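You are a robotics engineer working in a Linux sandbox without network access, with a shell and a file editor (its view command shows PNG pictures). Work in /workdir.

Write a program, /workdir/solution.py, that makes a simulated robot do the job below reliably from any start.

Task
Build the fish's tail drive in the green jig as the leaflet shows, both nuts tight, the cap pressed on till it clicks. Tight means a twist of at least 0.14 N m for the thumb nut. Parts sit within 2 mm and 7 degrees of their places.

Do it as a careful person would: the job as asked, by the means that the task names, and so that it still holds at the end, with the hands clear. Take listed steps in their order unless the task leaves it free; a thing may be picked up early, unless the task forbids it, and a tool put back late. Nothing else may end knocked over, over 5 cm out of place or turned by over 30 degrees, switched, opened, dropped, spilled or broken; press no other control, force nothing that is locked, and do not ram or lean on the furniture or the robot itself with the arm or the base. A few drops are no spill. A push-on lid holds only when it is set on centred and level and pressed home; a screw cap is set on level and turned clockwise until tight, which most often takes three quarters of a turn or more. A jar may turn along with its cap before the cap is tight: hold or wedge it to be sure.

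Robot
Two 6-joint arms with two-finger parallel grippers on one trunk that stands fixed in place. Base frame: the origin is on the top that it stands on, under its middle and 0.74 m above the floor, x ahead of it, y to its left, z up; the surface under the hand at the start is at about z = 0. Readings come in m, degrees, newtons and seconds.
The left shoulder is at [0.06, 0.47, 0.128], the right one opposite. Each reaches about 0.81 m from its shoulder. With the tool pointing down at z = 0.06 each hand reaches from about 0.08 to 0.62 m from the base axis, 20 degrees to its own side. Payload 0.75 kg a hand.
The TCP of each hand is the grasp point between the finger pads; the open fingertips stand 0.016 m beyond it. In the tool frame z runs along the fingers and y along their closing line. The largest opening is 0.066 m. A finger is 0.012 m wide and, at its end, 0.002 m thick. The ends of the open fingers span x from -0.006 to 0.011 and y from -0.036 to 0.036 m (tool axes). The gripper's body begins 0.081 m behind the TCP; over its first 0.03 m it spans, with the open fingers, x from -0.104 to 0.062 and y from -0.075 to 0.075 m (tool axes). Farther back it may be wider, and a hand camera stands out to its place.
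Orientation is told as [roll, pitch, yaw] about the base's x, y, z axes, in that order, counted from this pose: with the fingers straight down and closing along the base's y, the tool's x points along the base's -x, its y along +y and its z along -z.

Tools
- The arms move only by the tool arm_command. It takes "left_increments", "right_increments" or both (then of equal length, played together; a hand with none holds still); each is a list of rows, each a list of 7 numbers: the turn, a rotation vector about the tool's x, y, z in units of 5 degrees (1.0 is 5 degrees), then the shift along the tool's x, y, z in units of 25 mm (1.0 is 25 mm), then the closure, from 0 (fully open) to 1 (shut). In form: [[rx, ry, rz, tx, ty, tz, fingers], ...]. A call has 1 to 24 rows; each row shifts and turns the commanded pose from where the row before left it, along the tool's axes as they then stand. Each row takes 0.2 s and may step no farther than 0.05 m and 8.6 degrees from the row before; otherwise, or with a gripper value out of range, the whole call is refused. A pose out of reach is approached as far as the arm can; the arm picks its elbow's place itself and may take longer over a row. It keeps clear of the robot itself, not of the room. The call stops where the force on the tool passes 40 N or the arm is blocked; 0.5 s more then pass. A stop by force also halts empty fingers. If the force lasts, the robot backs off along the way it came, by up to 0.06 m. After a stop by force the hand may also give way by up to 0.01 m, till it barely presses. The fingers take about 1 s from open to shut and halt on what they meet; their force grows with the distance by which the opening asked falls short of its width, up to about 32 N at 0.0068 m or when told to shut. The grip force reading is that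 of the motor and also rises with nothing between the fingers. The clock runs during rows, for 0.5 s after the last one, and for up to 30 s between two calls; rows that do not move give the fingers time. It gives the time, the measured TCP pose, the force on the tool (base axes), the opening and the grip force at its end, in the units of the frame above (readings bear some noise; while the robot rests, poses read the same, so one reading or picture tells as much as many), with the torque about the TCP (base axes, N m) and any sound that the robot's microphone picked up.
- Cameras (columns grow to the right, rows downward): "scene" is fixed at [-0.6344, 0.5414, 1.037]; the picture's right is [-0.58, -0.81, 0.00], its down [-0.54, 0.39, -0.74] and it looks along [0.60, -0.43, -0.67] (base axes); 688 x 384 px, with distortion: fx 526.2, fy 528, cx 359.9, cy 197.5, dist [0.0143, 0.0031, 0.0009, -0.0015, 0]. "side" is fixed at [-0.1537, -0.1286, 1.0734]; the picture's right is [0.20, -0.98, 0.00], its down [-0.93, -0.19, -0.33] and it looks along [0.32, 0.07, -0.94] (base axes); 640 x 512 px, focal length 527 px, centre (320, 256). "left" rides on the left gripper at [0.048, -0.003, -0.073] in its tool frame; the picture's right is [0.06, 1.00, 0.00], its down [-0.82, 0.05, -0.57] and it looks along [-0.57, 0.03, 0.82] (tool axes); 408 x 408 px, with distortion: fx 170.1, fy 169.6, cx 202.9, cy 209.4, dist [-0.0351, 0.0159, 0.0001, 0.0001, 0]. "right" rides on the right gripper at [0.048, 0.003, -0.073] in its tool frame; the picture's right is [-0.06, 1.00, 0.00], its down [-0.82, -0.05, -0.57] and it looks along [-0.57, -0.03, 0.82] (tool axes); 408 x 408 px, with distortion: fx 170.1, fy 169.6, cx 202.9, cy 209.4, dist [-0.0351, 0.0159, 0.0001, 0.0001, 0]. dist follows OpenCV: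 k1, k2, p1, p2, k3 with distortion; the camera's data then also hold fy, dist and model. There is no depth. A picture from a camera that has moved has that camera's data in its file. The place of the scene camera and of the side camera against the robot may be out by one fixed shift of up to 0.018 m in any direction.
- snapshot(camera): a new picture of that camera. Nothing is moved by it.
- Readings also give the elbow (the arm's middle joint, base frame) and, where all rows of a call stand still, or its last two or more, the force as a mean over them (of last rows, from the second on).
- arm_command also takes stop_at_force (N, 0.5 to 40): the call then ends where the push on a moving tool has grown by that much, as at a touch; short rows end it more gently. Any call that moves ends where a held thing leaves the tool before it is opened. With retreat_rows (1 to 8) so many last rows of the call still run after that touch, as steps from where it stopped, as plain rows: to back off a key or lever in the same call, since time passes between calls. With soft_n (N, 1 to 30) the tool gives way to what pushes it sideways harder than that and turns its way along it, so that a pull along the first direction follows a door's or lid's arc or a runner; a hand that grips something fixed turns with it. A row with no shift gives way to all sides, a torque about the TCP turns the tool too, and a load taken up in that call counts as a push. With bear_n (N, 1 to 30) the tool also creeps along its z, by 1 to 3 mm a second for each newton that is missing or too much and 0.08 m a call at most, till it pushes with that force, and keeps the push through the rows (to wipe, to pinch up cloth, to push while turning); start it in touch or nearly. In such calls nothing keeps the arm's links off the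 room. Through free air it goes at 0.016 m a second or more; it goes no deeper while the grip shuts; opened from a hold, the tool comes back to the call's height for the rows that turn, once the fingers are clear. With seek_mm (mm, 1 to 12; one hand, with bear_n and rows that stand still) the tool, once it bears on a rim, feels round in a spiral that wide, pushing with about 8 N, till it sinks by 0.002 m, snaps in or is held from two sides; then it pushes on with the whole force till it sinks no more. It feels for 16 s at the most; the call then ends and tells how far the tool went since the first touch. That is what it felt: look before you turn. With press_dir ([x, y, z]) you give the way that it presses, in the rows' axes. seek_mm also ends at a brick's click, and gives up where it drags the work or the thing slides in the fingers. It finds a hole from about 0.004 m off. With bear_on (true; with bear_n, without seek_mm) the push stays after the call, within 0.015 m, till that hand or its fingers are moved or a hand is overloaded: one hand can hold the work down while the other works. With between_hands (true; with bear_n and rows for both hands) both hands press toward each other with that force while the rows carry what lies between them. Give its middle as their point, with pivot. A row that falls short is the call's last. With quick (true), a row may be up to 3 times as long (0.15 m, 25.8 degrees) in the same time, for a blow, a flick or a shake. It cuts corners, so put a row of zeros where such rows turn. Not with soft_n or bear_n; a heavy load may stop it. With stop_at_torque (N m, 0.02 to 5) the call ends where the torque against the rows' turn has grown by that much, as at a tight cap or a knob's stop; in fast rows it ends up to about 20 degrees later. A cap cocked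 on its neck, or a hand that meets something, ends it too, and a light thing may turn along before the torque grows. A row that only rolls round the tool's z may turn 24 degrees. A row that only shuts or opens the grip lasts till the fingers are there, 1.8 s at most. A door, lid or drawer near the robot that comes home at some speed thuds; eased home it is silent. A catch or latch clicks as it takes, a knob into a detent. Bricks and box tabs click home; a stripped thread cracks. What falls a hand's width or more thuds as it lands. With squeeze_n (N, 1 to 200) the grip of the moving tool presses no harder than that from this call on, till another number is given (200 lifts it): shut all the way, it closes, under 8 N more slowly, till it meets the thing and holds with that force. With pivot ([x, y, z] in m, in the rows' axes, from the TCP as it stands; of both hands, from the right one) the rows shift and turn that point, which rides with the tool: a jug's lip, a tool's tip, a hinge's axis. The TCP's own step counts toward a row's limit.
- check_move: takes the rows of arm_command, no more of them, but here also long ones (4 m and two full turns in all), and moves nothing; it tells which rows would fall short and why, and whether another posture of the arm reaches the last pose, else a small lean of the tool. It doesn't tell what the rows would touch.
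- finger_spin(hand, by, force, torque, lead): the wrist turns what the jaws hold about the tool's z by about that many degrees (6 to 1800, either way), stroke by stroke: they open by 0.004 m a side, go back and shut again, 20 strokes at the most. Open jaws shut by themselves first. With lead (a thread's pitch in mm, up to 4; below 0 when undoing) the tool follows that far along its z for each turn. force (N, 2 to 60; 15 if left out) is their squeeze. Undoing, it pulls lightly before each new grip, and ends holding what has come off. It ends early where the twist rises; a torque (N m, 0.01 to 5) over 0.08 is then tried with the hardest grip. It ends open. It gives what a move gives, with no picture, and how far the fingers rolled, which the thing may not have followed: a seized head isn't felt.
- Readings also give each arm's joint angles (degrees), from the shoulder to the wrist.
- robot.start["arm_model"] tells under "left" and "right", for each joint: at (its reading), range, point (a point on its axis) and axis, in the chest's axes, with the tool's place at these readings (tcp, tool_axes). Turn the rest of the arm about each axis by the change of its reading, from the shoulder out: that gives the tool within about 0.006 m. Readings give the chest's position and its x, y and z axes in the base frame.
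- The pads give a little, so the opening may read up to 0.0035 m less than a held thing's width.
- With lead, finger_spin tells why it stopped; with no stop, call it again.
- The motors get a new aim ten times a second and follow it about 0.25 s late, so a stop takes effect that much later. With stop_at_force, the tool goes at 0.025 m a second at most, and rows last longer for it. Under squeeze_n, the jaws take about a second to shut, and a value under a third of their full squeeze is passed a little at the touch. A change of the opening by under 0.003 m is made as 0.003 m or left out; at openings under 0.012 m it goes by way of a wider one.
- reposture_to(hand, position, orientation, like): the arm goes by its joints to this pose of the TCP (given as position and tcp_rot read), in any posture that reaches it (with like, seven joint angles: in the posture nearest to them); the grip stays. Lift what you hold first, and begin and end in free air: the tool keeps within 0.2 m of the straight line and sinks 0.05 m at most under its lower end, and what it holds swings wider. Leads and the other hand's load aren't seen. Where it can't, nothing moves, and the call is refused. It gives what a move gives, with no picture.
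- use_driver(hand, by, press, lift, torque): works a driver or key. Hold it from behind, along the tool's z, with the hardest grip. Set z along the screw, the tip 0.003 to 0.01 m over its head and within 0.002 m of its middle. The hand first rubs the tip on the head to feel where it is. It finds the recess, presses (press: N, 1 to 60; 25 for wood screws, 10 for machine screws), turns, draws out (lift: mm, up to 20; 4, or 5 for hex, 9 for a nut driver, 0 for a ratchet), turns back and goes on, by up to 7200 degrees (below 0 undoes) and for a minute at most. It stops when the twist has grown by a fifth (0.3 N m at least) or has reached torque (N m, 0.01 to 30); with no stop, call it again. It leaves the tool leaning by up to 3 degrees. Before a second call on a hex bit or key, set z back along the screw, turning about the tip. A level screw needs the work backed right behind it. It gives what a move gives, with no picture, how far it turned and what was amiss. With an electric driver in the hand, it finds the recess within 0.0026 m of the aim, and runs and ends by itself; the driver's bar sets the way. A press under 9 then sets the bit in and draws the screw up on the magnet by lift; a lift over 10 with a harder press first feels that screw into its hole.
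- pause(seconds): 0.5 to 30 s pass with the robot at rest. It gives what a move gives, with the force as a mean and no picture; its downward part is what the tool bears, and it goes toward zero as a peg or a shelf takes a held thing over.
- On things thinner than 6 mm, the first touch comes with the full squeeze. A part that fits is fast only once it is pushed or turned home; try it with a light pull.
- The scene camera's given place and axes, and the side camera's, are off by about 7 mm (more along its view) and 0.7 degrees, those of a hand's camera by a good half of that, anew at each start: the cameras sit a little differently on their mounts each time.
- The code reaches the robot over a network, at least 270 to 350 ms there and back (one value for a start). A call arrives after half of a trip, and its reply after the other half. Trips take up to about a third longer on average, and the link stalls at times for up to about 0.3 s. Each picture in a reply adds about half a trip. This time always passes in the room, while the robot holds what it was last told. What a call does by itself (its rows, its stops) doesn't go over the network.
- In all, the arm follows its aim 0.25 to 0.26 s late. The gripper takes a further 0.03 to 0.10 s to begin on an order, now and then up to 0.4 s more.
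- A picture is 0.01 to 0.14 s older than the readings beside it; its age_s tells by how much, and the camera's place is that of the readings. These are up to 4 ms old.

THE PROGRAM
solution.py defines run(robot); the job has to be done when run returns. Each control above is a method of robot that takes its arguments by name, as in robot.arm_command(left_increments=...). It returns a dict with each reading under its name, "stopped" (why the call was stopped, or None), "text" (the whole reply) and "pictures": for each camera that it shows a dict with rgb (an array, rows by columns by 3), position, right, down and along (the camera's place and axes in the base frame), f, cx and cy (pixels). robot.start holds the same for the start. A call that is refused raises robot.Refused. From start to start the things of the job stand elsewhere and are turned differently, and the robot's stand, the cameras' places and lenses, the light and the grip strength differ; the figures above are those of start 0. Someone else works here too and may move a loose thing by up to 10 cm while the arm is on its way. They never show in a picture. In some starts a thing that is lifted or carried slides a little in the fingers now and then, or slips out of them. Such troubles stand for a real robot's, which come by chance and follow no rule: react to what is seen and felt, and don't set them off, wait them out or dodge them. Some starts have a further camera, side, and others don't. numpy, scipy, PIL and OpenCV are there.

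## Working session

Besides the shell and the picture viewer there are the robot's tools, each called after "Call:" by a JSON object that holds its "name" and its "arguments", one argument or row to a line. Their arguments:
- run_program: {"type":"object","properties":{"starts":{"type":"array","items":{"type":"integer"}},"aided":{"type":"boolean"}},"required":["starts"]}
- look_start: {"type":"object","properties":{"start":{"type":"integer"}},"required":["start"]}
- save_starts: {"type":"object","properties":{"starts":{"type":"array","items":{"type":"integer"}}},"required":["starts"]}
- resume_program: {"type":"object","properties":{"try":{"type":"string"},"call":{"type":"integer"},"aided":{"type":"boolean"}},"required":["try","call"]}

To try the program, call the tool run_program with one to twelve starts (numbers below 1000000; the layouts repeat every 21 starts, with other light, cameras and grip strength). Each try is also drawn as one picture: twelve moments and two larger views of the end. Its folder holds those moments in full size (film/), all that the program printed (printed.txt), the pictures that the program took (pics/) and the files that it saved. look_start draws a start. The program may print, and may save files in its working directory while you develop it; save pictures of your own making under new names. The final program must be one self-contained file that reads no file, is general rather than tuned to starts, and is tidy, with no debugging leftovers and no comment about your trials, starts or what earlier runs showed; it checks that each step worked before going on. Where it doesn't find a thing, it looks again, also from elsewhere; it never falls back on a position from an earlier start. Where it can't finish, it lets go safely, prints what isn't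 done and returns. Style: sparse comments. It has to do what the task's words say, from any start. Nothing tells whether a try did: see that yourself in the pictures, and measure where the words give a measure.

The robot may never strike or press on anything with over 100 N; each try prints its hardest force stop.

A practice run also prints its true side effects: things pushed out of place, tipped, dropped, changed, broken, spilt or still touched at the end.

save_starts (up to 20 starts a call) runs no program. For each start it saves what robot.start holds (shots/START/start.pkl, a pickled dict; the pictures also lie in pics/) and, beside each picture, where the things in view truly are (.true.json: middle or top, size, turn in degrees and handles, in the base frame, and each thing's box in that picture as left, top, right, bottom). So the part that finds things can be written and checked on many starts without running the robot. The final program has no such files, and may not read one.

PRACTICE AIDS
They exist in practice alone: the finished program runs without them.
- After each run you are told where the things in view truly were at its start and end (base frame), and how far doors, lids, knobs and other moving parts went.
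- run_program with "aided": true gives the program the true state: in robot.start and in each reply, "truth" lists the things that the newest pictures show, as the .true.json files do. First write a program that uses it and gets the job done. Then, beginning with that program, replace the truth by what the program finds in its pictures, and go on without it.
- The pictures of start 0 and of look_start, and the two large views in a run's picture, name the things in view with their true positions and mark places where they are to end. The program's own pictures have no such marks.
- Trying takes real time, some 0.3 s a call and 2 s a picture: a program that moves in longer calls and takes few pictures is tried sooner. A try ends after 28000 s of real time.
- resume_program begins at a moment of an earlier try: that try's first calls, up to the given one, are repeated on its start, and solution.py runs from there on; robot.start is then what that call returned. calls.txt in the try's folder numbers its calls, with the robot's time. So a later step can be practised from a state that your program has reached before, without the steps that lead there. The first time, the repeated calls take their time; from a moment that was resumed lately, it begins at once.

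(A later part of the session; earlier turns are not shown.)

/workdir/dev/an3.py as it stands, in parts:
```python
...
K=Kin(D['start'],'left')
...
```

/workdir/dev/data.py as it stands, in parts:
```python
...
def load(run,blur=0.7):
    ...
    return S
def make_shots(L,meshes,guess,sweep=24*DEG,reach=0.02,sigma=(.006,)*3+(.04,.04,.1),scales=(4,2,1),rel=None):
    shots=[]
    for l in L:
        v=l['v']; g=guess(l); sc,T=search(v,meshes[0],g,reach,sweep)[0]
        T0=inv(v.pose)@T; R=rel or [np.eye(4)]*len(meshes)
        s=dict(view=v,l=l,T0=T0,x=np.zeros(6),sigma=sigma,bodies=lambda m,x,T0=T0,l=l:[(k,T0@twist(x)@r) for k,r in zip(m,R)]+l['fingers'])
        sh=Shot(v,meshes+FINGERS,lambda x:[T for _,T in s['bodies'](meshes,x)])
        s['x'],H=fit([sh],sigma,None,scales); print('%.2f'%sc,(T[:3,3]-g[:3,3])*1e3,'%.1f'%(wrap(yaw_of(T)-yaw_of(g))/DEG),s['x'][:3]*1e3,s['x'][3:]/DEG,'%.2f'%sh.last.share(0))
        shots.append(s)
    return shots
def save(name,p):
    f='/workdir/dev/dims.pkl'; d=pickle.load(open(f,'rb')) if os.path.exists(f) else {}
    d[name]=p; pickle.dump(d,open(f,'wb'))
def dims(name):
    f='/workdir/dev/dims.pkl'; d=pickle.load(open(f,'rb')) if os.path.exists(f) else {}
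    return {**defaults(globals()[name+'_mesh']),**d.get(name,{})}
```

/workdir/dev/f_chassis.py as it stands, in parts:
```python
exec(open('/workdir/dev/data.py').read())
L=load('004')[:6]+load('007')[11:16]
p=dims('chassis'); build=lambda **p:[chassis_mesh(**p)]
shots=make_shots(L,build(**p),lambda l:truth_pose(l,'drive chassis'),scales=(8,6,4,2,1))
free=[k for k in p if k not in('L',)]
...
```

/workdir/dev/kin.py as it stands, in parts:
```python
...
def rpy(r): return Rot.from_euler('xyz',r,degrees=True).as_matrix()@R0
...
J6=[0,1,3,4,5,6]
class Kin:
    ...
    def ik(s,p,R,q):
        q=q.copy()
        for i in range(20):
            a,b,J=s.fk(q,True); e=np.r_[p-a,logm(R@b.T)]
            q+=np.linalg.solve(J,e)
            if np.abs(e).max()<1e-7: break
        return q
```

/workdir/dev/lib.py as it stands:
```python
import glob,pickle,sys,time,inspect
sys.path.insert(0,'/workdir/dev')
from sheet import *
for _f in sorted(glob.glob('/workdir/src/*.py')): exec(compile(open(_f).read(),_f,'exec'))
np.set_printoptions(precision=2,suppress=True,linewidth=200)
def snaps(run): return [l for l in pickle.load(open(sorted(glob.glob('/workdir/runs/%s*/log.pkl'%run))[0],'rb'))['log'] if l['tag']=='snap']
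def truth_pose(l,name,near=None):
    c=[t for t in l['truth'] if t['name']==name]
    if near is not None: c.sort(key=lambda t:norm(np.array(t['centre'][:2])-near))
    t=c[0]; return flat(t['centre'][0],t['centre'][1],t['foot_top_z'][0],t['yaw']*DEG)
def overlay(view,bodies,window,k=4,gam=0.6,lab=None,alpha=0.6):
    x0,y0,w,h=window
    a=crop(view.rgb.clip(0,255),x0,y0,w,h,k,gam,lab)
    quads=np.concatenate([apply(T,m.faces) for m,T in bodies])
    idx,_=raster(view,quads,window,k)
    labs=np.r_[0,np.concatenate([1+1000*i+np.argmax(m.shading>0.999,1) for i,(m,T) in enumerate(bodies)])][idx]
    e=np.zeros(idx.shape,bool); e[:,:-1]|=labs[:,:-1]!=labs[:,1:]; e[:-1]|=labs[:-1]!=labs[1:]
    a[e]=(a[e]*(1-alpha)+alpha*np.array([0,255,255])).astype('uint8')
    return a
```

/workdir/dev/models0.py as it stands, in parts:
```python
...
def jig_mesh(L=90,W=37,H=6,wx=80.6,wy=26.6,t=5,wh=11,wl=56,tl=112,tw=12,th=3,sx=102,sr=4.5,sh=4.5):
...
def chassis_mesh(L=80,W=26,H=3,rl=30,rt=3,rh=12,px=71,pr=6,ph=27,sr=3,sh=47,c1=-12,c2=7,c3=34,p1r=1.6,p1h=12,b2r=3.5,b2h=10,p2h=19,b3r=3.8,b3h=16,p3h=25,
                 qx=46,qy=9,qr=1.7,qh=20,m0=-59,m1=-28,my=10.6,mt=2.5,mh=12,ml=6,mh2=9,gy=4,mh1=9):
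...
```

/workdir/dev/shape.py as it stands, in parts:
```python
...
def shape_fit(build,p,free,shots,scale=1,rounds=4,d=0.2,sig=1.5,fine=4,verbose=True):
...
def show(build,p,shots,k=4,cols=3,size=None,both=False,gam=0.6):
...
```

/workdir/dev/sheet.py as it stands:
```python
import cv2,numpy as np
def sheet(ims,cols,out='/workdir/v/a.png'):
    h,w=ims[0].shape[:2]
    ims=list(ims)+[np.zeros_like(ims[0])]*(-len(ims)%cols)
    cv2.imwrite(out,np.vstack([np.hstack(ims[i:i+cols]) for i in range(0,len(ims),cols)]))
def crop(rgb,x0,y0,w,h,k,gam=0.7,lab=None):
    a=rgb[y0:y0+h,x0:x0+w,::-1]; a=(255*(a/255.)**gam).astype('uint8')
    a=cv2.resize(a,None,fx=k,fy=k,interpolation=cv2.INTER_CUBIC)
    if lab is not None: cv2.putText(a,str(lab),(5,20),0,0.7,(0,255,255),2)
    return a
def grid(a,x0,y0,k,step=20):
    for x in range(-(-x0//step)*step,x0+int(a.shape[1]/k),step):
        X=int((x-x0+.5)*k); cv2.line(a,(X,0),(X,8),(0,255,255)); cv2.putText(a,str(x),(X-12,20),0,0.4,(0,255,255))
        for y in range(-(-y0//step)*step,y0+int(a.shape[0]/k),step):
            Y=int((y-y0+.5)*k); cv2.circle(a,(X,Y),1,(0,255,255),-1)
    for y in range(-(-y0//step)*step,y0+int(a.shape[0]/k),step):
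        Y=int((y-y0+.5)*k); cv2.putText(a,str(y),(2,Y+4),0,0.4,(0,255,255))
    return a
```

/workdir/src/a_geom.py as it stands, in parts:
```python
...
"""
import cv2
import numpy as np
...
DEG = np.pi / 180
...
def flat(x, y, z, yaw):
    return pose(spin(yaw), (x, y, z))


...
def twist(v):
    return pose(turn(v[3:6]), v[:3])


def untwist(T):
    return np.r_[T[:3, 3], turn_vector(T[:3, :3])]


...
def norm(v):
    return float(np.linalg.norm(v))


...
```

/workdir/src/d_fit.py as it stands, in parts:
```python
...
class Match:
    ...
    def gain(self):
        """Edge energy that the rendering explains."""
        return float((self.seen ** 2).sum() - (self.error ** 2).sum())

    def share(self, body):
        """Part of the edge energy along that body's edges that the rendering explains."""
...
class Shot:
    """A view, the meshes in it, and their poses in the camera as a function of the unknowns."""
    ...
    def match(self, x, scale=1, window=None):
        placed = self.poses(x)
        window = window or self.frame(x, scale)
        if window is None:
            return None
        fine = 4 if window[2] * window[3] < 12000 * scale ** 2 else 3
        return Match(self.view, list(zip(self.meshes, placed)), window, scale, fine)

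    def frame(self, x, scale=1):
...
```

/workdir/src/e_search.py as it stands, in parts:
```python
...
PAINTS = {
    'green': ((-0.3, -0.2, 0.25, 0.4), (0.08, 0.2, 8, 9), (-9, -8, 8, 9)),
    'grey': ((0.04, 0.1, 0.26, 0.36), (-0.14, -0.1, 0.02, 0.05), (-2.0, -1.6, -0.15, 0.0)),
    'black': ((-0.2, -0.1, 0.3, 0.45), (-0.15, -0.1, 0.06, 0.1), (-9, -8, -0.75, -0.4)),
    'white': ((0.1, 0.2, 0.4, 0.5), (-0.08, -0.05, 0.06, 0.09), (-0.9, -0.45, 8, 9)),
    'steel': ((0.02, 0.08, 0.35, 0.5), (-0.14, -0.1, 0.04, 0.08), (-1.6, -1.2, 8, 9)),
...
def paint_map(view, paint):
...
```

View /workdir/v/a.png

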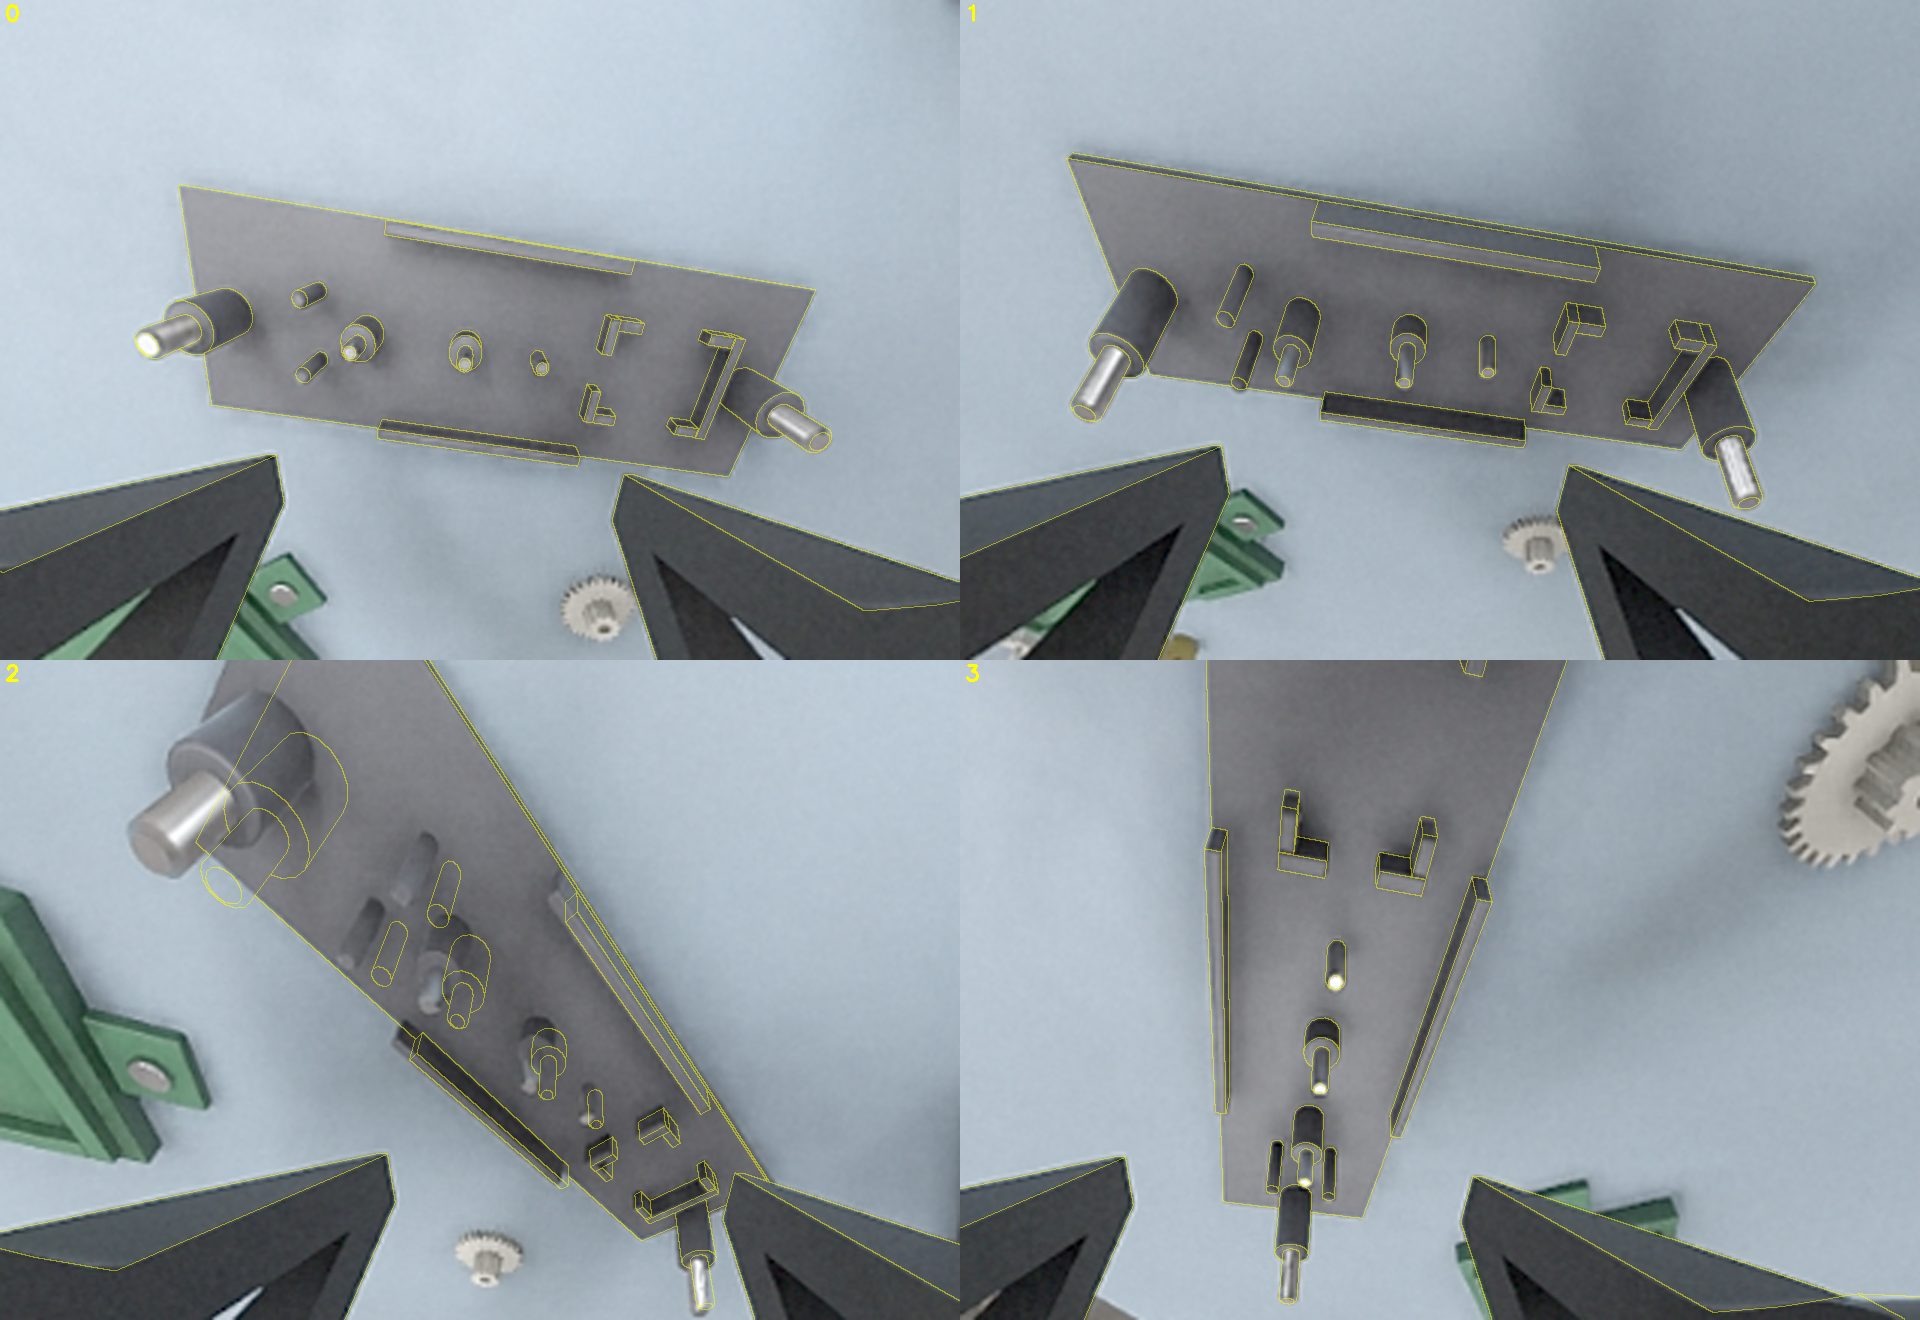

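```bash
cd /workdir; cat > dev/t8.py <<'E'
exec(open('/workdir/dev/data.py').read())
L=load('004')[:6]+load('007')[11:16]
p=dims('chassis'); m=chassis_mesh(**p)
shots=make_shots(L,[m],lambda l:truth_pose(l,'drive chassis'),scales=(8,6,4,2,1))
import copy
def painted(v,paint):
    w=copy.copy(v); w.rgb=np.repeat((paint_map(v,paint)*v.free*100)[...,None],3,2).astype(np.float32); return w
s=shots[8]; w=painted(s['view'],'grey')
sh=Shot(w,[m]+FINGERS,lambda x:[T for _,T in s['bodies']([m],x)])
x,H=fit([sh],s['sigma'],None,(12,8,5)); print(x)
sh.view=s['view']; s['x'],H=fit([sh],s['sigma'],x,(4,2,1)); print(s['x'],sh.last.share(0))
pickle.dump([s['T0']@twist(s['x']) for s in shots],open('/tmp/ref.pkl','wb'))
ims=[crop(painted(shots[i]['view'],'grey').rgb*2.5,0,0,408,260,1.5) for i in (3,7,8,10)]; sheet(ims,2)
E
cat > dev/t9.py <<'E'
exec(open('/workdir/dev/data.py').read())
import copy
L=load('004')[:6]+load('007')[11:16]; m=chassis_mesh(**dims('chassis')); ref=pickle.load(open('/tmp/ref.pkl','rb'))
def painted(v,paint):
    w=copy.copy(v); w.rgb=np.repeat((paint_map(v,paint)*v.free*100)[...,None],3,2).astype(np.float32); return w
sig=np.array((.004,)*3+(.035,.035,.035))
for mode in sys.argv[1:]:
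  rng=np.random.default_rng(0); ok=0;n=0; t=time.time(); errs=[]
  for l,T in zip(L,ref):
    for k in range(3):
        T0=T@twist(rng.normal(size=6)*sig)
        sh=Shot(l['v'],[m]+FINGERS,lambda x:[T0@twist(x)]+[T for _,T in l['fingers']])
        x=None
        if mode[0]=='p':
            sh.view=painted(l['v'],'grey'); x,_=fit([sh],sig*1.5,None,(12,6)); sh.view=l['v']
        x,_=fit([sh],sig*1.5,x,(4,2,1) if mode[0]=='p' else (12,8,4,2,1))
        e=untwist(inv(T)@T0@twist(x)); n+=1; ok+=norm(e[:3])<.0007; errs.append(norm(e[:3])*1e3)
  print(mode,ok,n,(time.time()-t)/n,np.array(errs))
E
export OMP_NUM_THREADS=1 OPENBLAS_NUM_THREADS=1; python dev/t8.py | tail -2; python dev/t9.py a p
```

```text
[-0.   -0.    0.   -0.03  0.05  0.01]
[-0.   -0.    0.   -0.02  0.05  0.02] 0.5922616720199585
a 31 33 0.2576803944327615 [0.01 0.   1.35 0.   0.01 0.02 0.   0.01 0.   0.01 0.   0.   0.   0.01 0.   0.02 0.01 0.02 0.   0.01 0.   0.   0.   0.   0.   0.   0.   0.01 3.66 0.   0.   0.01 0.  ]
p 33 33 0.24196920972881894 [0.   0.   0.01 0.   0.   0.   0.   0.01 0.01 0.01 0.   0.01 0.   0.   0.   0.01 0.01 0.01 0.   0.01 0.01 0.   0.   0.   0.   0.   0.   0.01 0.   0.   0.   0.   0.  ]
```

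```bash
cd /workdir; cat >> src/e_search.py <<'E'


def painted(view, meshes):
    """The view reduced to the meshes' paints; fits to it converge from far off."""
    plain = copy.copy(view)
    plain.rgb = np.zeros_like(view.rgb)
    for i, paint in enumerate(sorted({p for mesh in meshes for p in mesh.paints.tolist()} & set(PAINTS))):
        plain.rgb[..., i % 3] += 100 * paint_map(view, paint) * view.free
    return plain
E
sed -i 's/^import cv2/import copy\n\nimport cv2/' src/a_geom.py
python - <<'E'
s=open('/workdir/dev/data.py').read()
s=s.replace("scales=(4,2,1),rel=None):","scales=(2,1),rel=None,coarse=(3,),scan=None):").replace("s['x'],H=fit([sh],sigma,None,scales);","""sh.view=painted(v,meshes); x,H=fit([sh],sigma,None,coarse); sh.view=v
        if scan is not None:
            w=sh.frame(x); e=np.eye(6)[5]; gains=[sh.match(x+a*e,1,w).gain() for a in scan]; x=x+scan[int(np.argmax(gains))]*e
        s['x'],H=fit([sh],sigma,x,scales);""")
open('/workdir/dev/data.py','w').write(s)
E
cat > dev/f_chassis.py <<'E'
exec(open('/workdir/dev/data.py').read())
L=load('004')[:6]+load('007')[11:16]
p=dims('chassis'); build=lambda **p:[chassis_mesh(**p)]
shots=make_shots(L,build(**p),lambda l:truth_pose(l,'drive chassis'),coarse=(12,6),scales=(4,2,1))
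free=[k for k in p if k not in('L',)]
p=shape_fit(build,p,free,shots,2,3,d=0.15,fine=4)
p=shape_fit(build,p,free,shots,1,5,fine=3)
save('chassis',p)
E
cat > dev/f_jig.py <<'E'
exec(open('/workdir/dev/data.py').read())
L=load('007')[29:36]
p=dims('jig'); build=lambda **p:[jig_mesh(**p)]
shots=make_shots(L,build(**p),lambda l:flat(.175,.04,0,90*DEG),sweep=48*DEG,reach=.03,coarse=(12,6),scales=(4,2))
free=[k for k in p if k not in('wx',)]
p=shape_fit(build,p,free,shots,6,3,d=0.15,fine=6,sig=3)
p=shape_fit(build,p,free,shots,4,3,d=0.15,fine=4,sig=3)
p=shape_fit(build,p,free,shots,2,3,d=0.15,fine=4)
p=shape_fit(build,p,free,shots,1,5,fine=3)
save('jig',p)
show(build,p,[shots[i] for i in (1,3,4,5)],2,2,(408,240))
E
export OMP_NUM_THREADS=1 OPENBLAS_NUM_THREADS=1; (python dev/f_chassis.py | tail -2) & python dev/f_jig.py; wait
```

```text
0.84 [-3.37 13.48  0.  ] -6.0 [-1.24  0.09  9.39] [ 0.75 -2.25  1.24] 0.49
0.76 [-3.37 23.59  0.  ] -6.0 [-6.78  0.93  7.91] [-1.38 -1.95  1.2 ] 0.64
0.77 [-3.37 13.48  0.  ] -4.5 [3.36 1.73 6.79] [-0.53 -1.23 -0.27] 0.68
0.79 [ 0.   13.48  0.  ] -6.0 [1.38 4.45 7.69] [-1.66 -1.43  1.26] 0.64
0.65 [ 3.37 37.07  0.  ] -4.5 [-6.12  6.11 10.18] [-0.99 -2.38  0.49] 0.49
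0.62 [ 0.   13.48  0.  ] -4.5 [2.96 3.74 8.59] [-1.29 -2.55  0.6 ] 0.56
0.85 [ 0.   13.48  0.  ] -7.5 [-2.76  3.24  5.87] [-1.71 -2.95  3.36] 0.63
0 step 1.54 share [0.72 0.83 0.82 0.86 0.51 0.81 0.75]
1 step 1.18 share [0.77 0.88 0.87 0.89 0.52 0.87 0.77]
2 step 1.25 share [0.77 0.88 0.88 0.9  0.49 0.88 0.79]
L=92.93(0.27), W=39.31(0.18), H=7.31(0.47), wy=27.26(0.29), t=5.98(0.35), wh=13.79(0.47), wl=53.31(0.69), tl=115.70(0.55), tw=13.30(0.22), th=1.20(0.64), sx=104.88(0.61), sr=4.37(0.34), sh=4.83(0.88)
0 step 0.96 share [0.65 0.82 0.82 0.85 0.46 0.82 0.79]
1 step 1.11 share [0.77 0.84 0.85 0.87 0.46 0.84 0.87]
2 step 0.49 share [0.8  0.85 0.87 0.87 0.44 0.87 0.9 ]
L=92.62(0.16), W=38.86(0.10), H=7.22(0.22), wy=27.01(0.12), t=6.00(0.14), wh=13.97(0.21), wl=50.25(0.22), tl=115.62(0.30), tw=13.09(0.13), th=1.04(0.32), sx=104.81(0.33), sr=4.56(0.18), sh=4.51(0.43)
0 step 0.69 share [0.64 0.74 0.78 0.75 0.44 0.74 0.84]
1 step 0.27 share [0.71 0.8  0.81 0.79 0.45 0.79 0.85]
2 step 0.17 share [0.74 0.81 0.8  0.79 0.46 0.8  0.85]
L=91.66(0.07), W=38.11(0.04), H=7.52(0.10), wy=26.80(0.05), t=5.76(0.05), wh=13.40(0.10), wl=50.08(0.07), tl=114.26(0.14), tw=12.65(0.05), th=1.66(0.15), sx=103.90(0.16), sr=4.63(0.08), sh=4.90(0.23)
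0 step 0.28 share [0.62 0.69 0.7  0.69 0.44 0.66 0.71]
1 step 0.23 share [0.66 0.72 0.71 0.71 0.45 0.67 0.72]
2 step 0.25 share [0.66 0.73 0.72 0.71 0.45 0.67 0.73]
3 step 0.23 share [0.66 0.73 0.72 0.71 0.44 0.67 0.73]
4 step 0.26 share [0.66 0.73 0.72 0.71 0.44 0.67 0.73]
L=91.32(0.04), W=37.84(0.02), H=8.29(0.06), wy=26.80(0.03), t=5.69(0.03), wh=13.85(0.06), wl=50.12(0.04), tl=113.48(0.08), tw=12.23(0.03), th=2.84(0.10), sx=103.60(0.09), sr=4.59(0.04), sh=5.74(0.14)
4 step 0.01 share [0.76 0.77 0.7  0.7  0.72 0.68 0.65 0.6  0.6  0.64 0.78]
W=26.05(0.01), H=2.38(0.05), rl=29.63(0.05), rt=2.87(0.02), rh=10.88(0.06), px=71.02(0.03), pr=5.58(0.02), ph=27.23(0.08), sr=2.83(0.01), sh=45.13(0.07), c1=-12.53(0.04), c2=7.51(0.04), c3=34.41(0.04), p1r=1.99(0.02), p1h=14.30(0.09), b2r=4.33(0.04), b2h=9.96(0.13), p2h=22.32(0.10), b3r=4.29(0.04), b3h=17.08(0.13), p3h=27.47(0.09), qx=47.41(0.05), qy=8.51(0.03), qr=1.80(0.03), qh=22.82(0.13), m0=-61.04(0.05), m1=-30.67(0.04), my=10.70(0.03), mt=2.57(0.03), mh=10.20(0.11), ml=6.19(0.06), mh2=9.53(0.09), gy=4.72(0.06), mh1=9.99(0.11)
```

View /workdir/v/a.png

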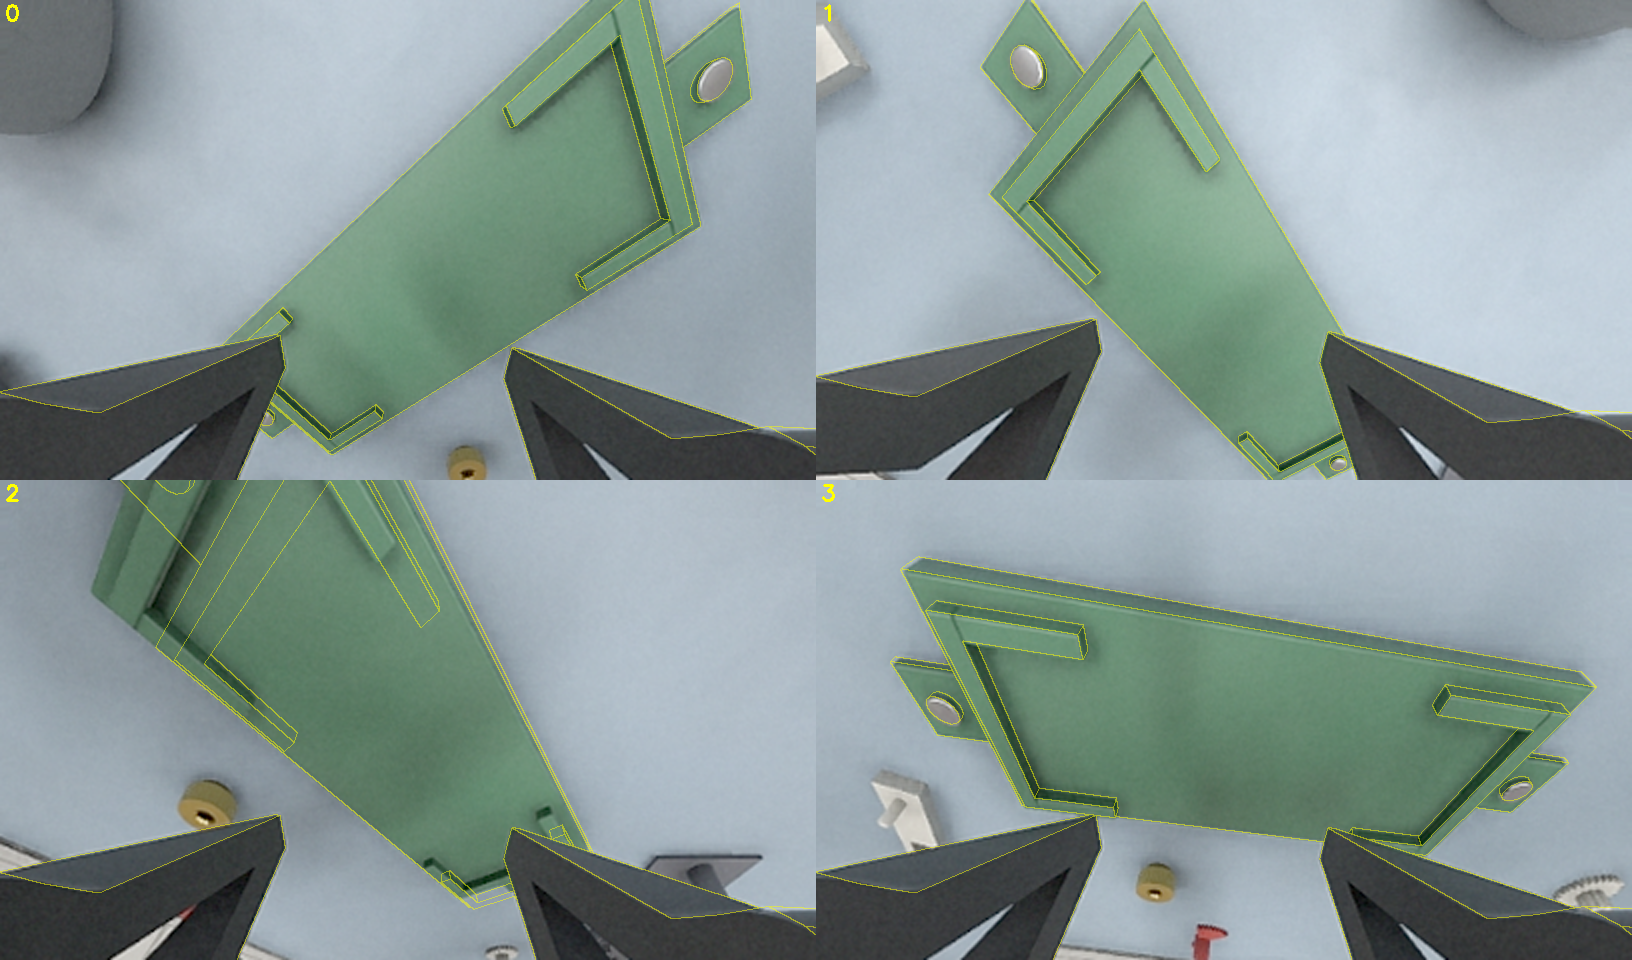

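```bash
cd /workdir; cat > dev/f_small.py <<'E'
exec(open('/workdir/dev/data.py').read())
name=sys.argv[1]; B=load('007'); A=load('004'); C=load('008_start1',1.3)
cfg=dict(motor=(B[0:8],'drive motor',['x0','x4']),crown=(B[8:11]+A[6:9],'crown gear',['teeth','tip','top']),middle=(A[9:10]+C[0:4],'middle gear',['teeth','tip','top']),
 sector=(B[16:26],'sector gear',['top']),nut=(B[26:29],'thumb nut',['R']),cap=(C[4:7],'shaft cap',['R']),arm=(B[36:41],'fin arm',['L']))
L,nm,fixed=cfg[name]; p=dims(name)
for a in sys.argv[2:]: k,v=a.split('='); p[k]=float(v) if k!='teeth' else int(v)
f=globals()[name+'_mesh']; build=lambda **p:[f(**p)]
g=lambda l:truth_pose(l,nm,(.254,.013))@flat(0,0,0,90*DEG if name=='arm' else 0)
sweep={'motor':24*DEG,'sector':2*np.pi,'arm':24*DEG}.get(name,0)
shots=make_shots(L,build(**p),g,sweep,sigma=(.004,)*3+(.03,.03,1),scan=np.arange(-8,8,1.5)*DEG if name in('crown','middle') else None,scales=(1,) if name in('crown','middle') else (2,1))
free=[k for k in p if k not in fixed]
if name not in('crown','middle'): p=shape_fit(build,p,free,shots,2,4,d=0.15,fine=6)
p=shape_fit(build,p,free,shots,1,8,fine=6)
save(name,p)
import sheet as _s
show(build,p,shots[:10],*( (3,4,(160,150)) if name=='arm' else (5,6,(64,72))),both=True); os.rename('/workdir/v/a.png','/workdir/v/%s.png'%name)
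E
export OMP_NUM_THREADS=1 OPENBLAS_NUM_THREADS=1; (python dev/f_jig.py | tail -2 > /tmp/j.txt) & for n in motor sector nut cap arm; do echo == $n; python dev/f_small.py $n | grep -v "^[0-6] step"; done; wait; cat /tmp/j.txt
```

```text
== motor
008_start1 right (1.4592008590698242, array([-0.  ,  0.  , -0.  , -0.01, -0.  , -0.  ]))
008_start1 left (1.425159752368927, array([ 0.  , -0.  , -0.  ,  0.01,  0.  , -0.01]))
0.75 [-0.62  1.24  0.  ] -4.5 [-0.28  0.04  0.75] [ 0.14 -0.12  0.2 ] 0.39
0.74 [-0.62  1.24  0.  ] -4.5 [-0.43  0.7   0.44] [ 2.41  0.43 -0.57] 0.40
0.72 [-0.62  1.24  0.  ] -3.0 [-0.12  1.19 -0.07] [ 3.52  0.51 -1.75] 0.33
0.71 [-1.24  1.86  0.  ] -4.5 [-0.53  0.07 -1.08] [ 2.74  1.64 -0.37] 0.32
0.71 [-0.62  1.86  0.  ] -4.5 [-0.41  0.53 -1.07] [1.64 0.58 0.41] 0.51
0.67 [-1.86 -3.11  0.  ] -4.5 [-0.51  0.38 -0.62] [ 0.49  0.41 -0.45] 0.65
0.71 [-3.11 -0.62  0.  ] -4.5 [ 0.03 -1.58 -2.79] [ 3.96 -0.55 -0.47] 0.44
0.60 [3.73 4.97 0.  ] -4.5 [-2.89  0.02  3.21] [ 0.71 -0.1   0.72] 0.28
x1=-15.32(0.12), x2=9.73(0.19), x3=13.61(0.23), R=10.15(0.12), h=7.93(0.14), Re=9.87(0.11), he=7.30(0.17), pr=3.29(0.11)
7 step 0.01 share [0.39 0.42 0.31 0.39 0.52 0.65 0.49 0.34]
x1=-15.30(0.07), x2=9.70(0.11), x3=13.76(0.14), R=10.26(0.07), h=7.96(0.08), Re=9.95(0.07), he=7.42(0.11), pr=3.08(0.05)
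== sector
0.59 [6.41 5.77 0.  ] -6.0 [0.44 1.61 6.94] [-0.24 -2.46  1.99] 0.55
0.56 [5.13 4.49 0.  ] 1.5 [-0.49  1.65  7.34] [-0.28 -4.4  -6.43] 0.57
0.61 [5.13 3.85 0.  ] -13.5 [-1.91 -1.13  9.4 ] [ 0.11 -1.25  7.06] 0.53
0.62 [5.13 3.85 0.  ] -12.0 [-0.09 -2.48  7.37] [ 0.06 -0.27  6.01] 0.57
0.58 [5.77 3.21 0.  ] -13.5 [ 1.77 -2.67  7.06] [ 2.95 -2.65  5.72] 0.46
0.48 [-13.47   1.28   0.  ] -130.5 [-1.1  -1.88  0.07] [-0.37  0.2  -3.15] 0.14
0.53 [8.98 3.85 0.  ] -13.5 [-2.38 -4.59  6.46] [2.36 2.03 8.95] 0.55
0.65 [7.7  2.57 0.  ] -16.5 [-2.34 -0.41  3.77] [ 1.62 -0.28  2.22] 0.40
0.60 [2.57 2.57 0.  ] -10.5 [-0.49  2.46  3.27] [ 1.1  -4.16  3.99] 0.45
0.59 [3.85 3.21 0.  ] -6.0 [0.28 2.48 2.97] [-1.71 -4.22  3.47] 0.53
root=21.30(0.18), tip=23.42(0.18), pitch=8.04(0.06), h=3.89(0.16), hr=6.35(0.08), hh=18.08(0.29), sq=3.63(0.11), sh=25.40(0.32), pr=2.29(0.08), tl=16.45(0.26), tw=3.01(0.12), th=3.75(0.34), ap=4.90(0.40)
7 step 0.01 share [0.76 0.77 0.74 0.79 0.71 0.12 0.8  0.6  0.81 0.81]
root=21.20(0.11), tip=23.31(0.11), pitch=8.04(0.03), h=3.87(0.07), hr=6.45(0.04), hh=18.16(0.14), sq=4.03(0.05), sh=24.96(0.12), pr=2.43(0.04), tl=16.99(0.15), tw=2.95(0.07), th=3.70(0.20), ap=5.99(0.25)
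== nut
0.53 [4.22 4.64 0.  ] 0.0 [-3.37  3.78  9.19] [1.   0.01 2.84] 0.69
0.65 [1.54 6.95 0.  ] 0.0 [-1.9   2.43  2.7 ] [ 1.53 -0.6  -1.1 ] 0.50
0.40 [5.79 4.63 0.  ] 0.0 [-5.31 -1.62  6.5 ] [ 2.25 -1.9  22.82] 0.71
top=16.38(0.55), low=5.32(0.63), cr=6.21(0.52), br=3.06(0.11), ch=0.80(0.15)
7 step 0.04 share [0.7  0.54 0.73]
top=14.59(0.36), low=4.29(0.41), cr=6.80(0.31), br=2.98(0.06), ch=0.78(0.08)
== cap
0.85 [-2.64  1.32  0.  ] 0.0 [ 0.12 -0.11 -0.73] [ 2.04 -1.73 -3.  ] 0.79
0.80 [-6.  -1.5  0. ] 0.0 [ 5.22  5.08 -6.58] [ 1.16 -1.45 -5.14] 0.60
0.85 [-1.51 -1.13  0.  ] 0.0 [ 0.3   4.45 -3.92] [0.31 0.44 2.67] 0.63
top=10.82(0.50), ch=-0.01(0.28)
7 step 0.02 share [0.84 0.64 0.74]
top=10.94(0.31), ch=0.01(0.18)
== arm
0.91 [-3.92 -5.22  0.  ] -4.5 [0.08 0.7  0.2 ] [-0.01 -2.41  0.05] 0.70
0.90 [-3.92 -5.22  0.  ] -6.0 [-0.1   0.22 -0.61] [-2.91 -1.88  1.15] 0.70
0.89 [-3.92 -5.22  0.  ] -4.5 [0.53 0.53 0.09] [ 1.27 -3.18  0.16] 0.74
0.83 [ -5.22 -10.45   0.  ] -4.5 [-0.14 -0.01 -2.74] [-0.52  0.04 -0.11] 0.60
0.84 [  0.   -14.36   0.  ] -7.5 [ 0.48 -2.24 -3.42] [ 0.78 -1.49  1.55] 0.61
W=16.01(0.06), H=8.18(0.20), sq=4.20(0.05), px=36.84(0.13), pr=2.29(0.08), top=22.04(0.39)
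7 step 0.07 share [0.81 0.82 0.83 0.64 0.76]
W=16.02(0.04), H=8.69(0.13), sq=4.17(0.03), px=36.91(0.07), pr=2.16(0.04), top=22.48(0.25)
4 step 0.31 share [0.66 0.74 0.72 0.71 0.69 0.69 0.75]
L=91.25(0.04), W=37.72(0.02), H=8.92(0.06), wy=26.80(0.02), t=5.73(0.03), wh=14.35(0.06), wl=50.10(0.04), tl=113.28(0.08), tw=12.05(0.04), th=3.60(0.10), sx=103.52(0.09), sr=4.61(0.04), sh=6.30(0.14)
```

```bash
cd /workdir; cat dev/an3.py; cat > dev/t10.py <<'E'
exec(open('/workdir/dev/lib.py').read())
from kin import *
d=pickle.load(open(glob.glob('/workdir/runs/006*/log.pkl')[0],'rb')); K=Kin(d['start'],'left'); print(d['start']['arm_model']['left'])
print(d['log'][5]['s'])
out=[]
for l in d['log'][:400]:
    s=l['s']; q=np.radians(np.array(s['left_joint angles'])[J6]); qq=K.ik(np.array(s['left_position']),rpy(s['left_tcp_rot']),q); qc=K.ik(*l['cmd'],q)
    out.append(np.r_[qq,qc]/DEG)
out=np.array(out); print(len(out))
for j in range(3):
    for st in (360/4096,0.1,0.05): print(j,st,abs(np.exp(2j*np.pi*out[:,j]/st).mean()),end=' | ')
    print()
print(np.c_[out[:60,:3],out[:60,6:9]-out[:60,:3]])
E
python dev/t10.py
```

```text
import sys,glob; sys.path.insert(0,'dev')
from kin import *; import pickle; from plot import *; from sheet import *
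from x0 import rows
np.set_printoptions(precision=2,suppress=True,linewidth=200)
D=pickle.load(open(sorted(glob.glob('runs/*/log.pkl'))[-1],'rb'));L=D['log'][3:]
K=Kin(D['start'],'left')
for dec in (2,3,9):
    p,R=L[0]['cmd']; out=[]
    for a,l in zip(L,L[1:]):
        for r in rows(*a['cmd'],*l['cmd'],0):
            r=np.round(r,dec); p=p+R@r[3:6]*0.025; R=R@expm(np.radians(r[:3]*5))
        s=l['s'];qr=np.radians(np.array(s['left_joint angles'])[J6])
        out.append(np.degrees(K.ik(p,R,qr)-qr))
    print(dec);print(np.array(out)[[0,22,26,49,53,76,80,103,107,130,134]])
for l in L[:28]+L[82:110]:
    s=l['s']; print(l['tag'],(np.array(s['left_position'])-l['cmd'][0])*1000,np.array(s['left_tcp_rot'])-torpy(l['cmd'][1]),s['left_position'],s['left_ft_force'],s['left_moment'])
{'at': [50.54, 8.85, 0.0, 74.92, 0.01, 97.18, 50.28], 'range': [[-175.0, 175.0], [-104.0, 70.0], [0.0, 0.0], [2.0, 178.0], [-175.0, 175.0], [-105.0, 126.0], [-175.0, 175.0]], 'point': [[0.06, 0.47, -0.048], [0.06, 0.47, 0.0], [0.06, 0.47, 0.0], [0.1267, 0.3889, 0.2873], [0.2531, 0.2354, 0.309], [0.3163, 0.1587, 0.3199], [0.3151, 0.16, 0.2151]], 'axis': [[0.0, 0.0, -1.0], [0.7721, 0.6356, 0.0], [0.0, 0.0, 0.0], [0.7721, 0.6356, 0.0], [-0.6318, 0.7675, -0.1086], [0.7721, 0.6355, -0.0002], [0.0107, -0.0126, 0.9999]], 'slides': [False, False, False, False, False, False, False], 'tcp': [0.3142, 0.1612, 0.1202], 'tool_axes': [[-0.9999, 0.0036, 0.0099], [0.0038, 0.9999, 0.0126], [-0.0099, 0.0126, -0.9999]]}
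{'stopped': None, 'time': 10.6, 'left_position': [0.1757, 0.0396, 0.0762], 'left_tcp_rot': [0.6, 0.2, -0.6], 'left_ft_force': [0.7, -0.9, 3.8], 'left_moment': [0.2, 0.14, 0.03], 'left_finger_gap': 0.066, 'left_gripper_force': 0.2, 'left_joint angles': [74.9, 22.1, 0.0, 89.0, 0.0, 69.6, 74.3], 'left_elbow': [0.1039, 0.3079, 0.384], 'right_position': [0.3011, -0.2478, 0.2524], 'right_tcp_rot': [-0.6, 0.9, 0.1], 'right_ft_force': [4.6, 5.1, 0.3], 'right_moment': [0.16, -0.11, -0.06], 'right_finger_gap': 0.066, 'right_gripper_force': 0.0, 'right_joint angles': [42.6, -5.1, 0.0, 91.4, 0.2, 94.9, 42.4], 'right_elbow': [0.0837, -0.448, 0.432], "left joints allow a turn about the tool's z of": [250.0, -100.0], 'chest position': [0.0002, -0.0001, 0.1281], 'chest axes': [[1.0, 0.0, 0.0], [0.0, 1.0, 0.0], [0.0, 0.0, 1.0]], 'truth': [{'name': 'drive chassis', 'centre': [0.125, 0.258, 0.024], 'size': [0.16, 0.052, 0.047], 'yaw': -125.0, 'tilt': 0, 'foot_top_z': [0.0, 0.047]}, {'name': 'drive motor', 'centre': [0.349, 0.408, 0.008], 'size': [0.039, 0.02, 0.015], 'yaw': 70.0, 'tilt': 0, 'foot_top_z': [0.0, 0.015]}, {'name': 'crown gear', 'centre': [0.225, 0.255, 0.008], 'size': [0.023, 0.023, 0.016], 'yaw': 63.0, 'tilt': 0, 'foot_top_z': [0.0, 0.016]}, {'name': 'middle gear', 'centre': [0.216, 0.433, 0.008], 'size': [0.027, 0.027, 0.015], 'yaw': 66.0, 'tilt': 0, 'foot_top_z': [0.0, 0.015]}, {'name': 'sector gear', 'centre': [0.338, 0.046, 0.017], 'size': [0.038, 0.025, 0.034], 'yaw': -20.0, 'tilt': 0, 'foot_top_z': [0.0, 0.034]}, {'name': 'gear bridge', 'centre': [0.03, -0.198, 0.015], 'size': [0.16, 0.024, 0.006], 'yaw': -123.0, 'tilt': 0, 'foot_top_z': [0.012, 0.018]}, {'name': 'fin arm', 'centre': [0.247, -0.109, 0.011], 'size': [0.016, 0.09, 0.022], 'yaw': 71.0, 'tilt': 0, 'foot_top_z':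 [0.0, 0.022]}, {'name': 'tail fin', 'centre': [0.19, -0.265, 0.095], 'size': [0.012, 0.2, 0.165], 'yaw': 29.0, 'tilt': 0, 'foot_top_z': [0.012, 0.177]}, {'name': 'thumb nut', 'centre': [0.254, 0.013, 0.008], 'size': [0.019, 0.019, 0.016], 'yaw': -12.0, 'tilt': 0, 'foot_top_z': [0.0, 0.016]}, {'name': 'thumb nut', 'centre': [0.33, -0.194, 0.008], 'size': [0.019, 0.019, 0.016], 'yaw': -132.0, 'tilt': 0, 'foot_top_z': [0.0, 0.016]}, {'name': 'shaft cap', 'centre': [0.068, -0.343, 0.007], 'size': [0.014, 0.014, 0.013], 'yaw': 45.0, 'tilt': 0, 'foot_top_z': [0.0, 0.013]}, {'name': 'fin stand', 'centre': [0.19, -0.265, 0.012], 'size': [0.11, 0.06, 0.024], 'yaw': -61.0, 'tilt': 0, 'foot_top_z': [0.0, 0.024]}, {'name': 'bridge rest', 'centre': [0.029, -0.2, 0.006], 'size': [0.115, 0.05, 0.012], 'yaw': -123.0, 'tilt': 0, 'foot_top_z': [0.0, 0.012]}, {'name': 'leaflet', 'centre': [0.494, 0.081, 0.133], 'size': [0.42, 0.193, 0.265], 'yaw': -95.0, 'tilt': 0, 'foot_top_z': [0.0, 0.265]}]}
139
0 0.087890625 0.16006431130508944 | 0 0.1 0.17917517370742522 | 0 0.05 0.13670200660011472 | 
1 0.087890625 0.01837669264536629 | 1 0.1 0.04584027045235929 | 1 0.05 0.0446986897299588 | 
2 0.087890625 0.07992149136157993 | 2 0.1 0.040488710329638765 | 2 0.05 0.02634797228304524 | 
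[[  42.58   -4.99   91.02   -0.08   -1.2     0.01]
 [  42.56   -5.11   91.18 -195.97 -874.56 1723.88]
 [  74.38   19.09   59.32    0.01   -0.05   -1.36]
 [  74.5    21.82   88.94   -0.1    -0.27    0.09]
 [  74.95   22.     89.05    0.05   -0.45   -0.02]
 [  74.93   22.07   88.98    0.11   -0.52    0.05]
 [  74.93   22.08   89.04    0.15   -0.52   -0.01]
 [  74.91   22.08   89.08    0.21   -0.52   -0.05]
 [  75.01   22.13   89.06    0.15   -0.57   -0.03]
 [  75.02   22.13   89.13    0.18   -0.57   -0.09]
 [  75.01   22.12   89.17    0.22   -0.57   -0.14]
 [  75.02   22.16   89.14    0.26   -0.6    -0.11]
 [  75.09   22.13   89.19    0.22   -0.58   -0.16]
 [  75.1    22.13   89.25    0.25   -0.57   -0.22]
 [  75.13   22.17   89.2     0.27   -0.62   -0.16]
 [  75.14   22.13   89.3     0.29   -0.58   -0.27]
 [  75.16   22.13   89.31    0.32   -0.58   -0.28]
 [  75.28   22.21   89.22    0.23   -0.65   -0.19]
 [  75.29   22.19   89.27    0.27   -0.64   -0.23]
 [  75.29   22.19   89.27    0.31   -0.64   -0.23]
 [  75.43   22.19   89.3     0.2    -0.63   -0.27]
 [  75.45   22.2    89.28    0.23   -0.64   -0.25]
 [  75.46   22.26   89.18    0.25   -0.71   -0.15]
 [  75.48   22.28   89.17    0.28   -0.72   -0.14]
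 [  75.69   22.28   89.18    0.11   -0.73   -0.15]
 [  75.76   22.28   89.21    0.08   -0.73   -0.17]
 [  75.76   22.29   89.22    0.12   -0.74   -0.18]
 [  75.77   22.29   89.23    0.1    -0.74   -0.2 ]
 [  75.77   22.29   89.23    0.1    -0.74   -0.2 ]
 [  75.77   22.3    89.24    0.1    -0.75   -0.21]
 [  75.77   22.31   89.25    0.1    -0.75   -0.22]
 [  75.77   22.33   89.29    0.1    -0.28   -0.25]
 [  75.78   22.35   89.37    0.09   -0.25   -0.34]
 [  75.81   22.45   89.24    0.06   -0.32   -0.21]
 [  75.81   22.46   89.25    0.06   -0.29   -0.22]
 [  75.8    22.43   89.34    0.07   -0.22   -0.31]
 [  75.81   22.46   89.3     0.07   -0.21   -0.27]
 [  75.82   22.46   89.37    0.06   -0.17   -0.33]
 [  75.81   22.46   89.41    0.06   -0.13   -0.38]
 [  75.82   22.76   89.43    0.06   -0.39   -0.4 ]
 [  75.82   22.78   89.4     0.05   -0.37   -0.37]
 [  75.82   22.78   89.4     0.05   -0.33   -0.37]
 [  75.83   22.81   89.38    0.05   -0.31   -0.35]
 [  75.8    22.91   89.3     0.08   -0.38   -0.27]
 [  75.8    22.93   89.27    0.08   -0.36   -0.24]
 [  75.8    23.08   89.28    0.08   -0.47   -0.24]
 [  75.8    23.11   89.26    0.08   -0.45   -0.22]
 [  75.8    23.12   89.23    0.07   -0.43   -0.2 ]
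 [  75.82   23.21   89.25    0.05   -0.48   -0.22]
 [  75.83   23.24   89.23    0.05   -0.46   -0.2 ]
 [  75.83   23.25   89.2     0.05   -0.44   -0.17]
 [  75.86   23.26   89.2     0.02   -0.41   -0.17]
 [  75.86   23.28   89.22    0.02   -0.39   -0.18]
 [  75.84   23.26   89.28    0.04   -0.33   -0.25]
 [  75.85   23.31   89.22    0.03   -0.38   -0.19]
 [  75.85   23.31   89.27    0.03   -0.38   -0.23]
 [  75.85   23.33   89.28    0.03   -0.39   -0.25]
 [  75.86   23.31   89.33    0.02   -0.38   -0.29]
 [  75.87   23.53   87.97    0.01   -0.6    -0.43]
 [  75.88   23.56   87.9    -0.     -0.63   -0.42]]
```

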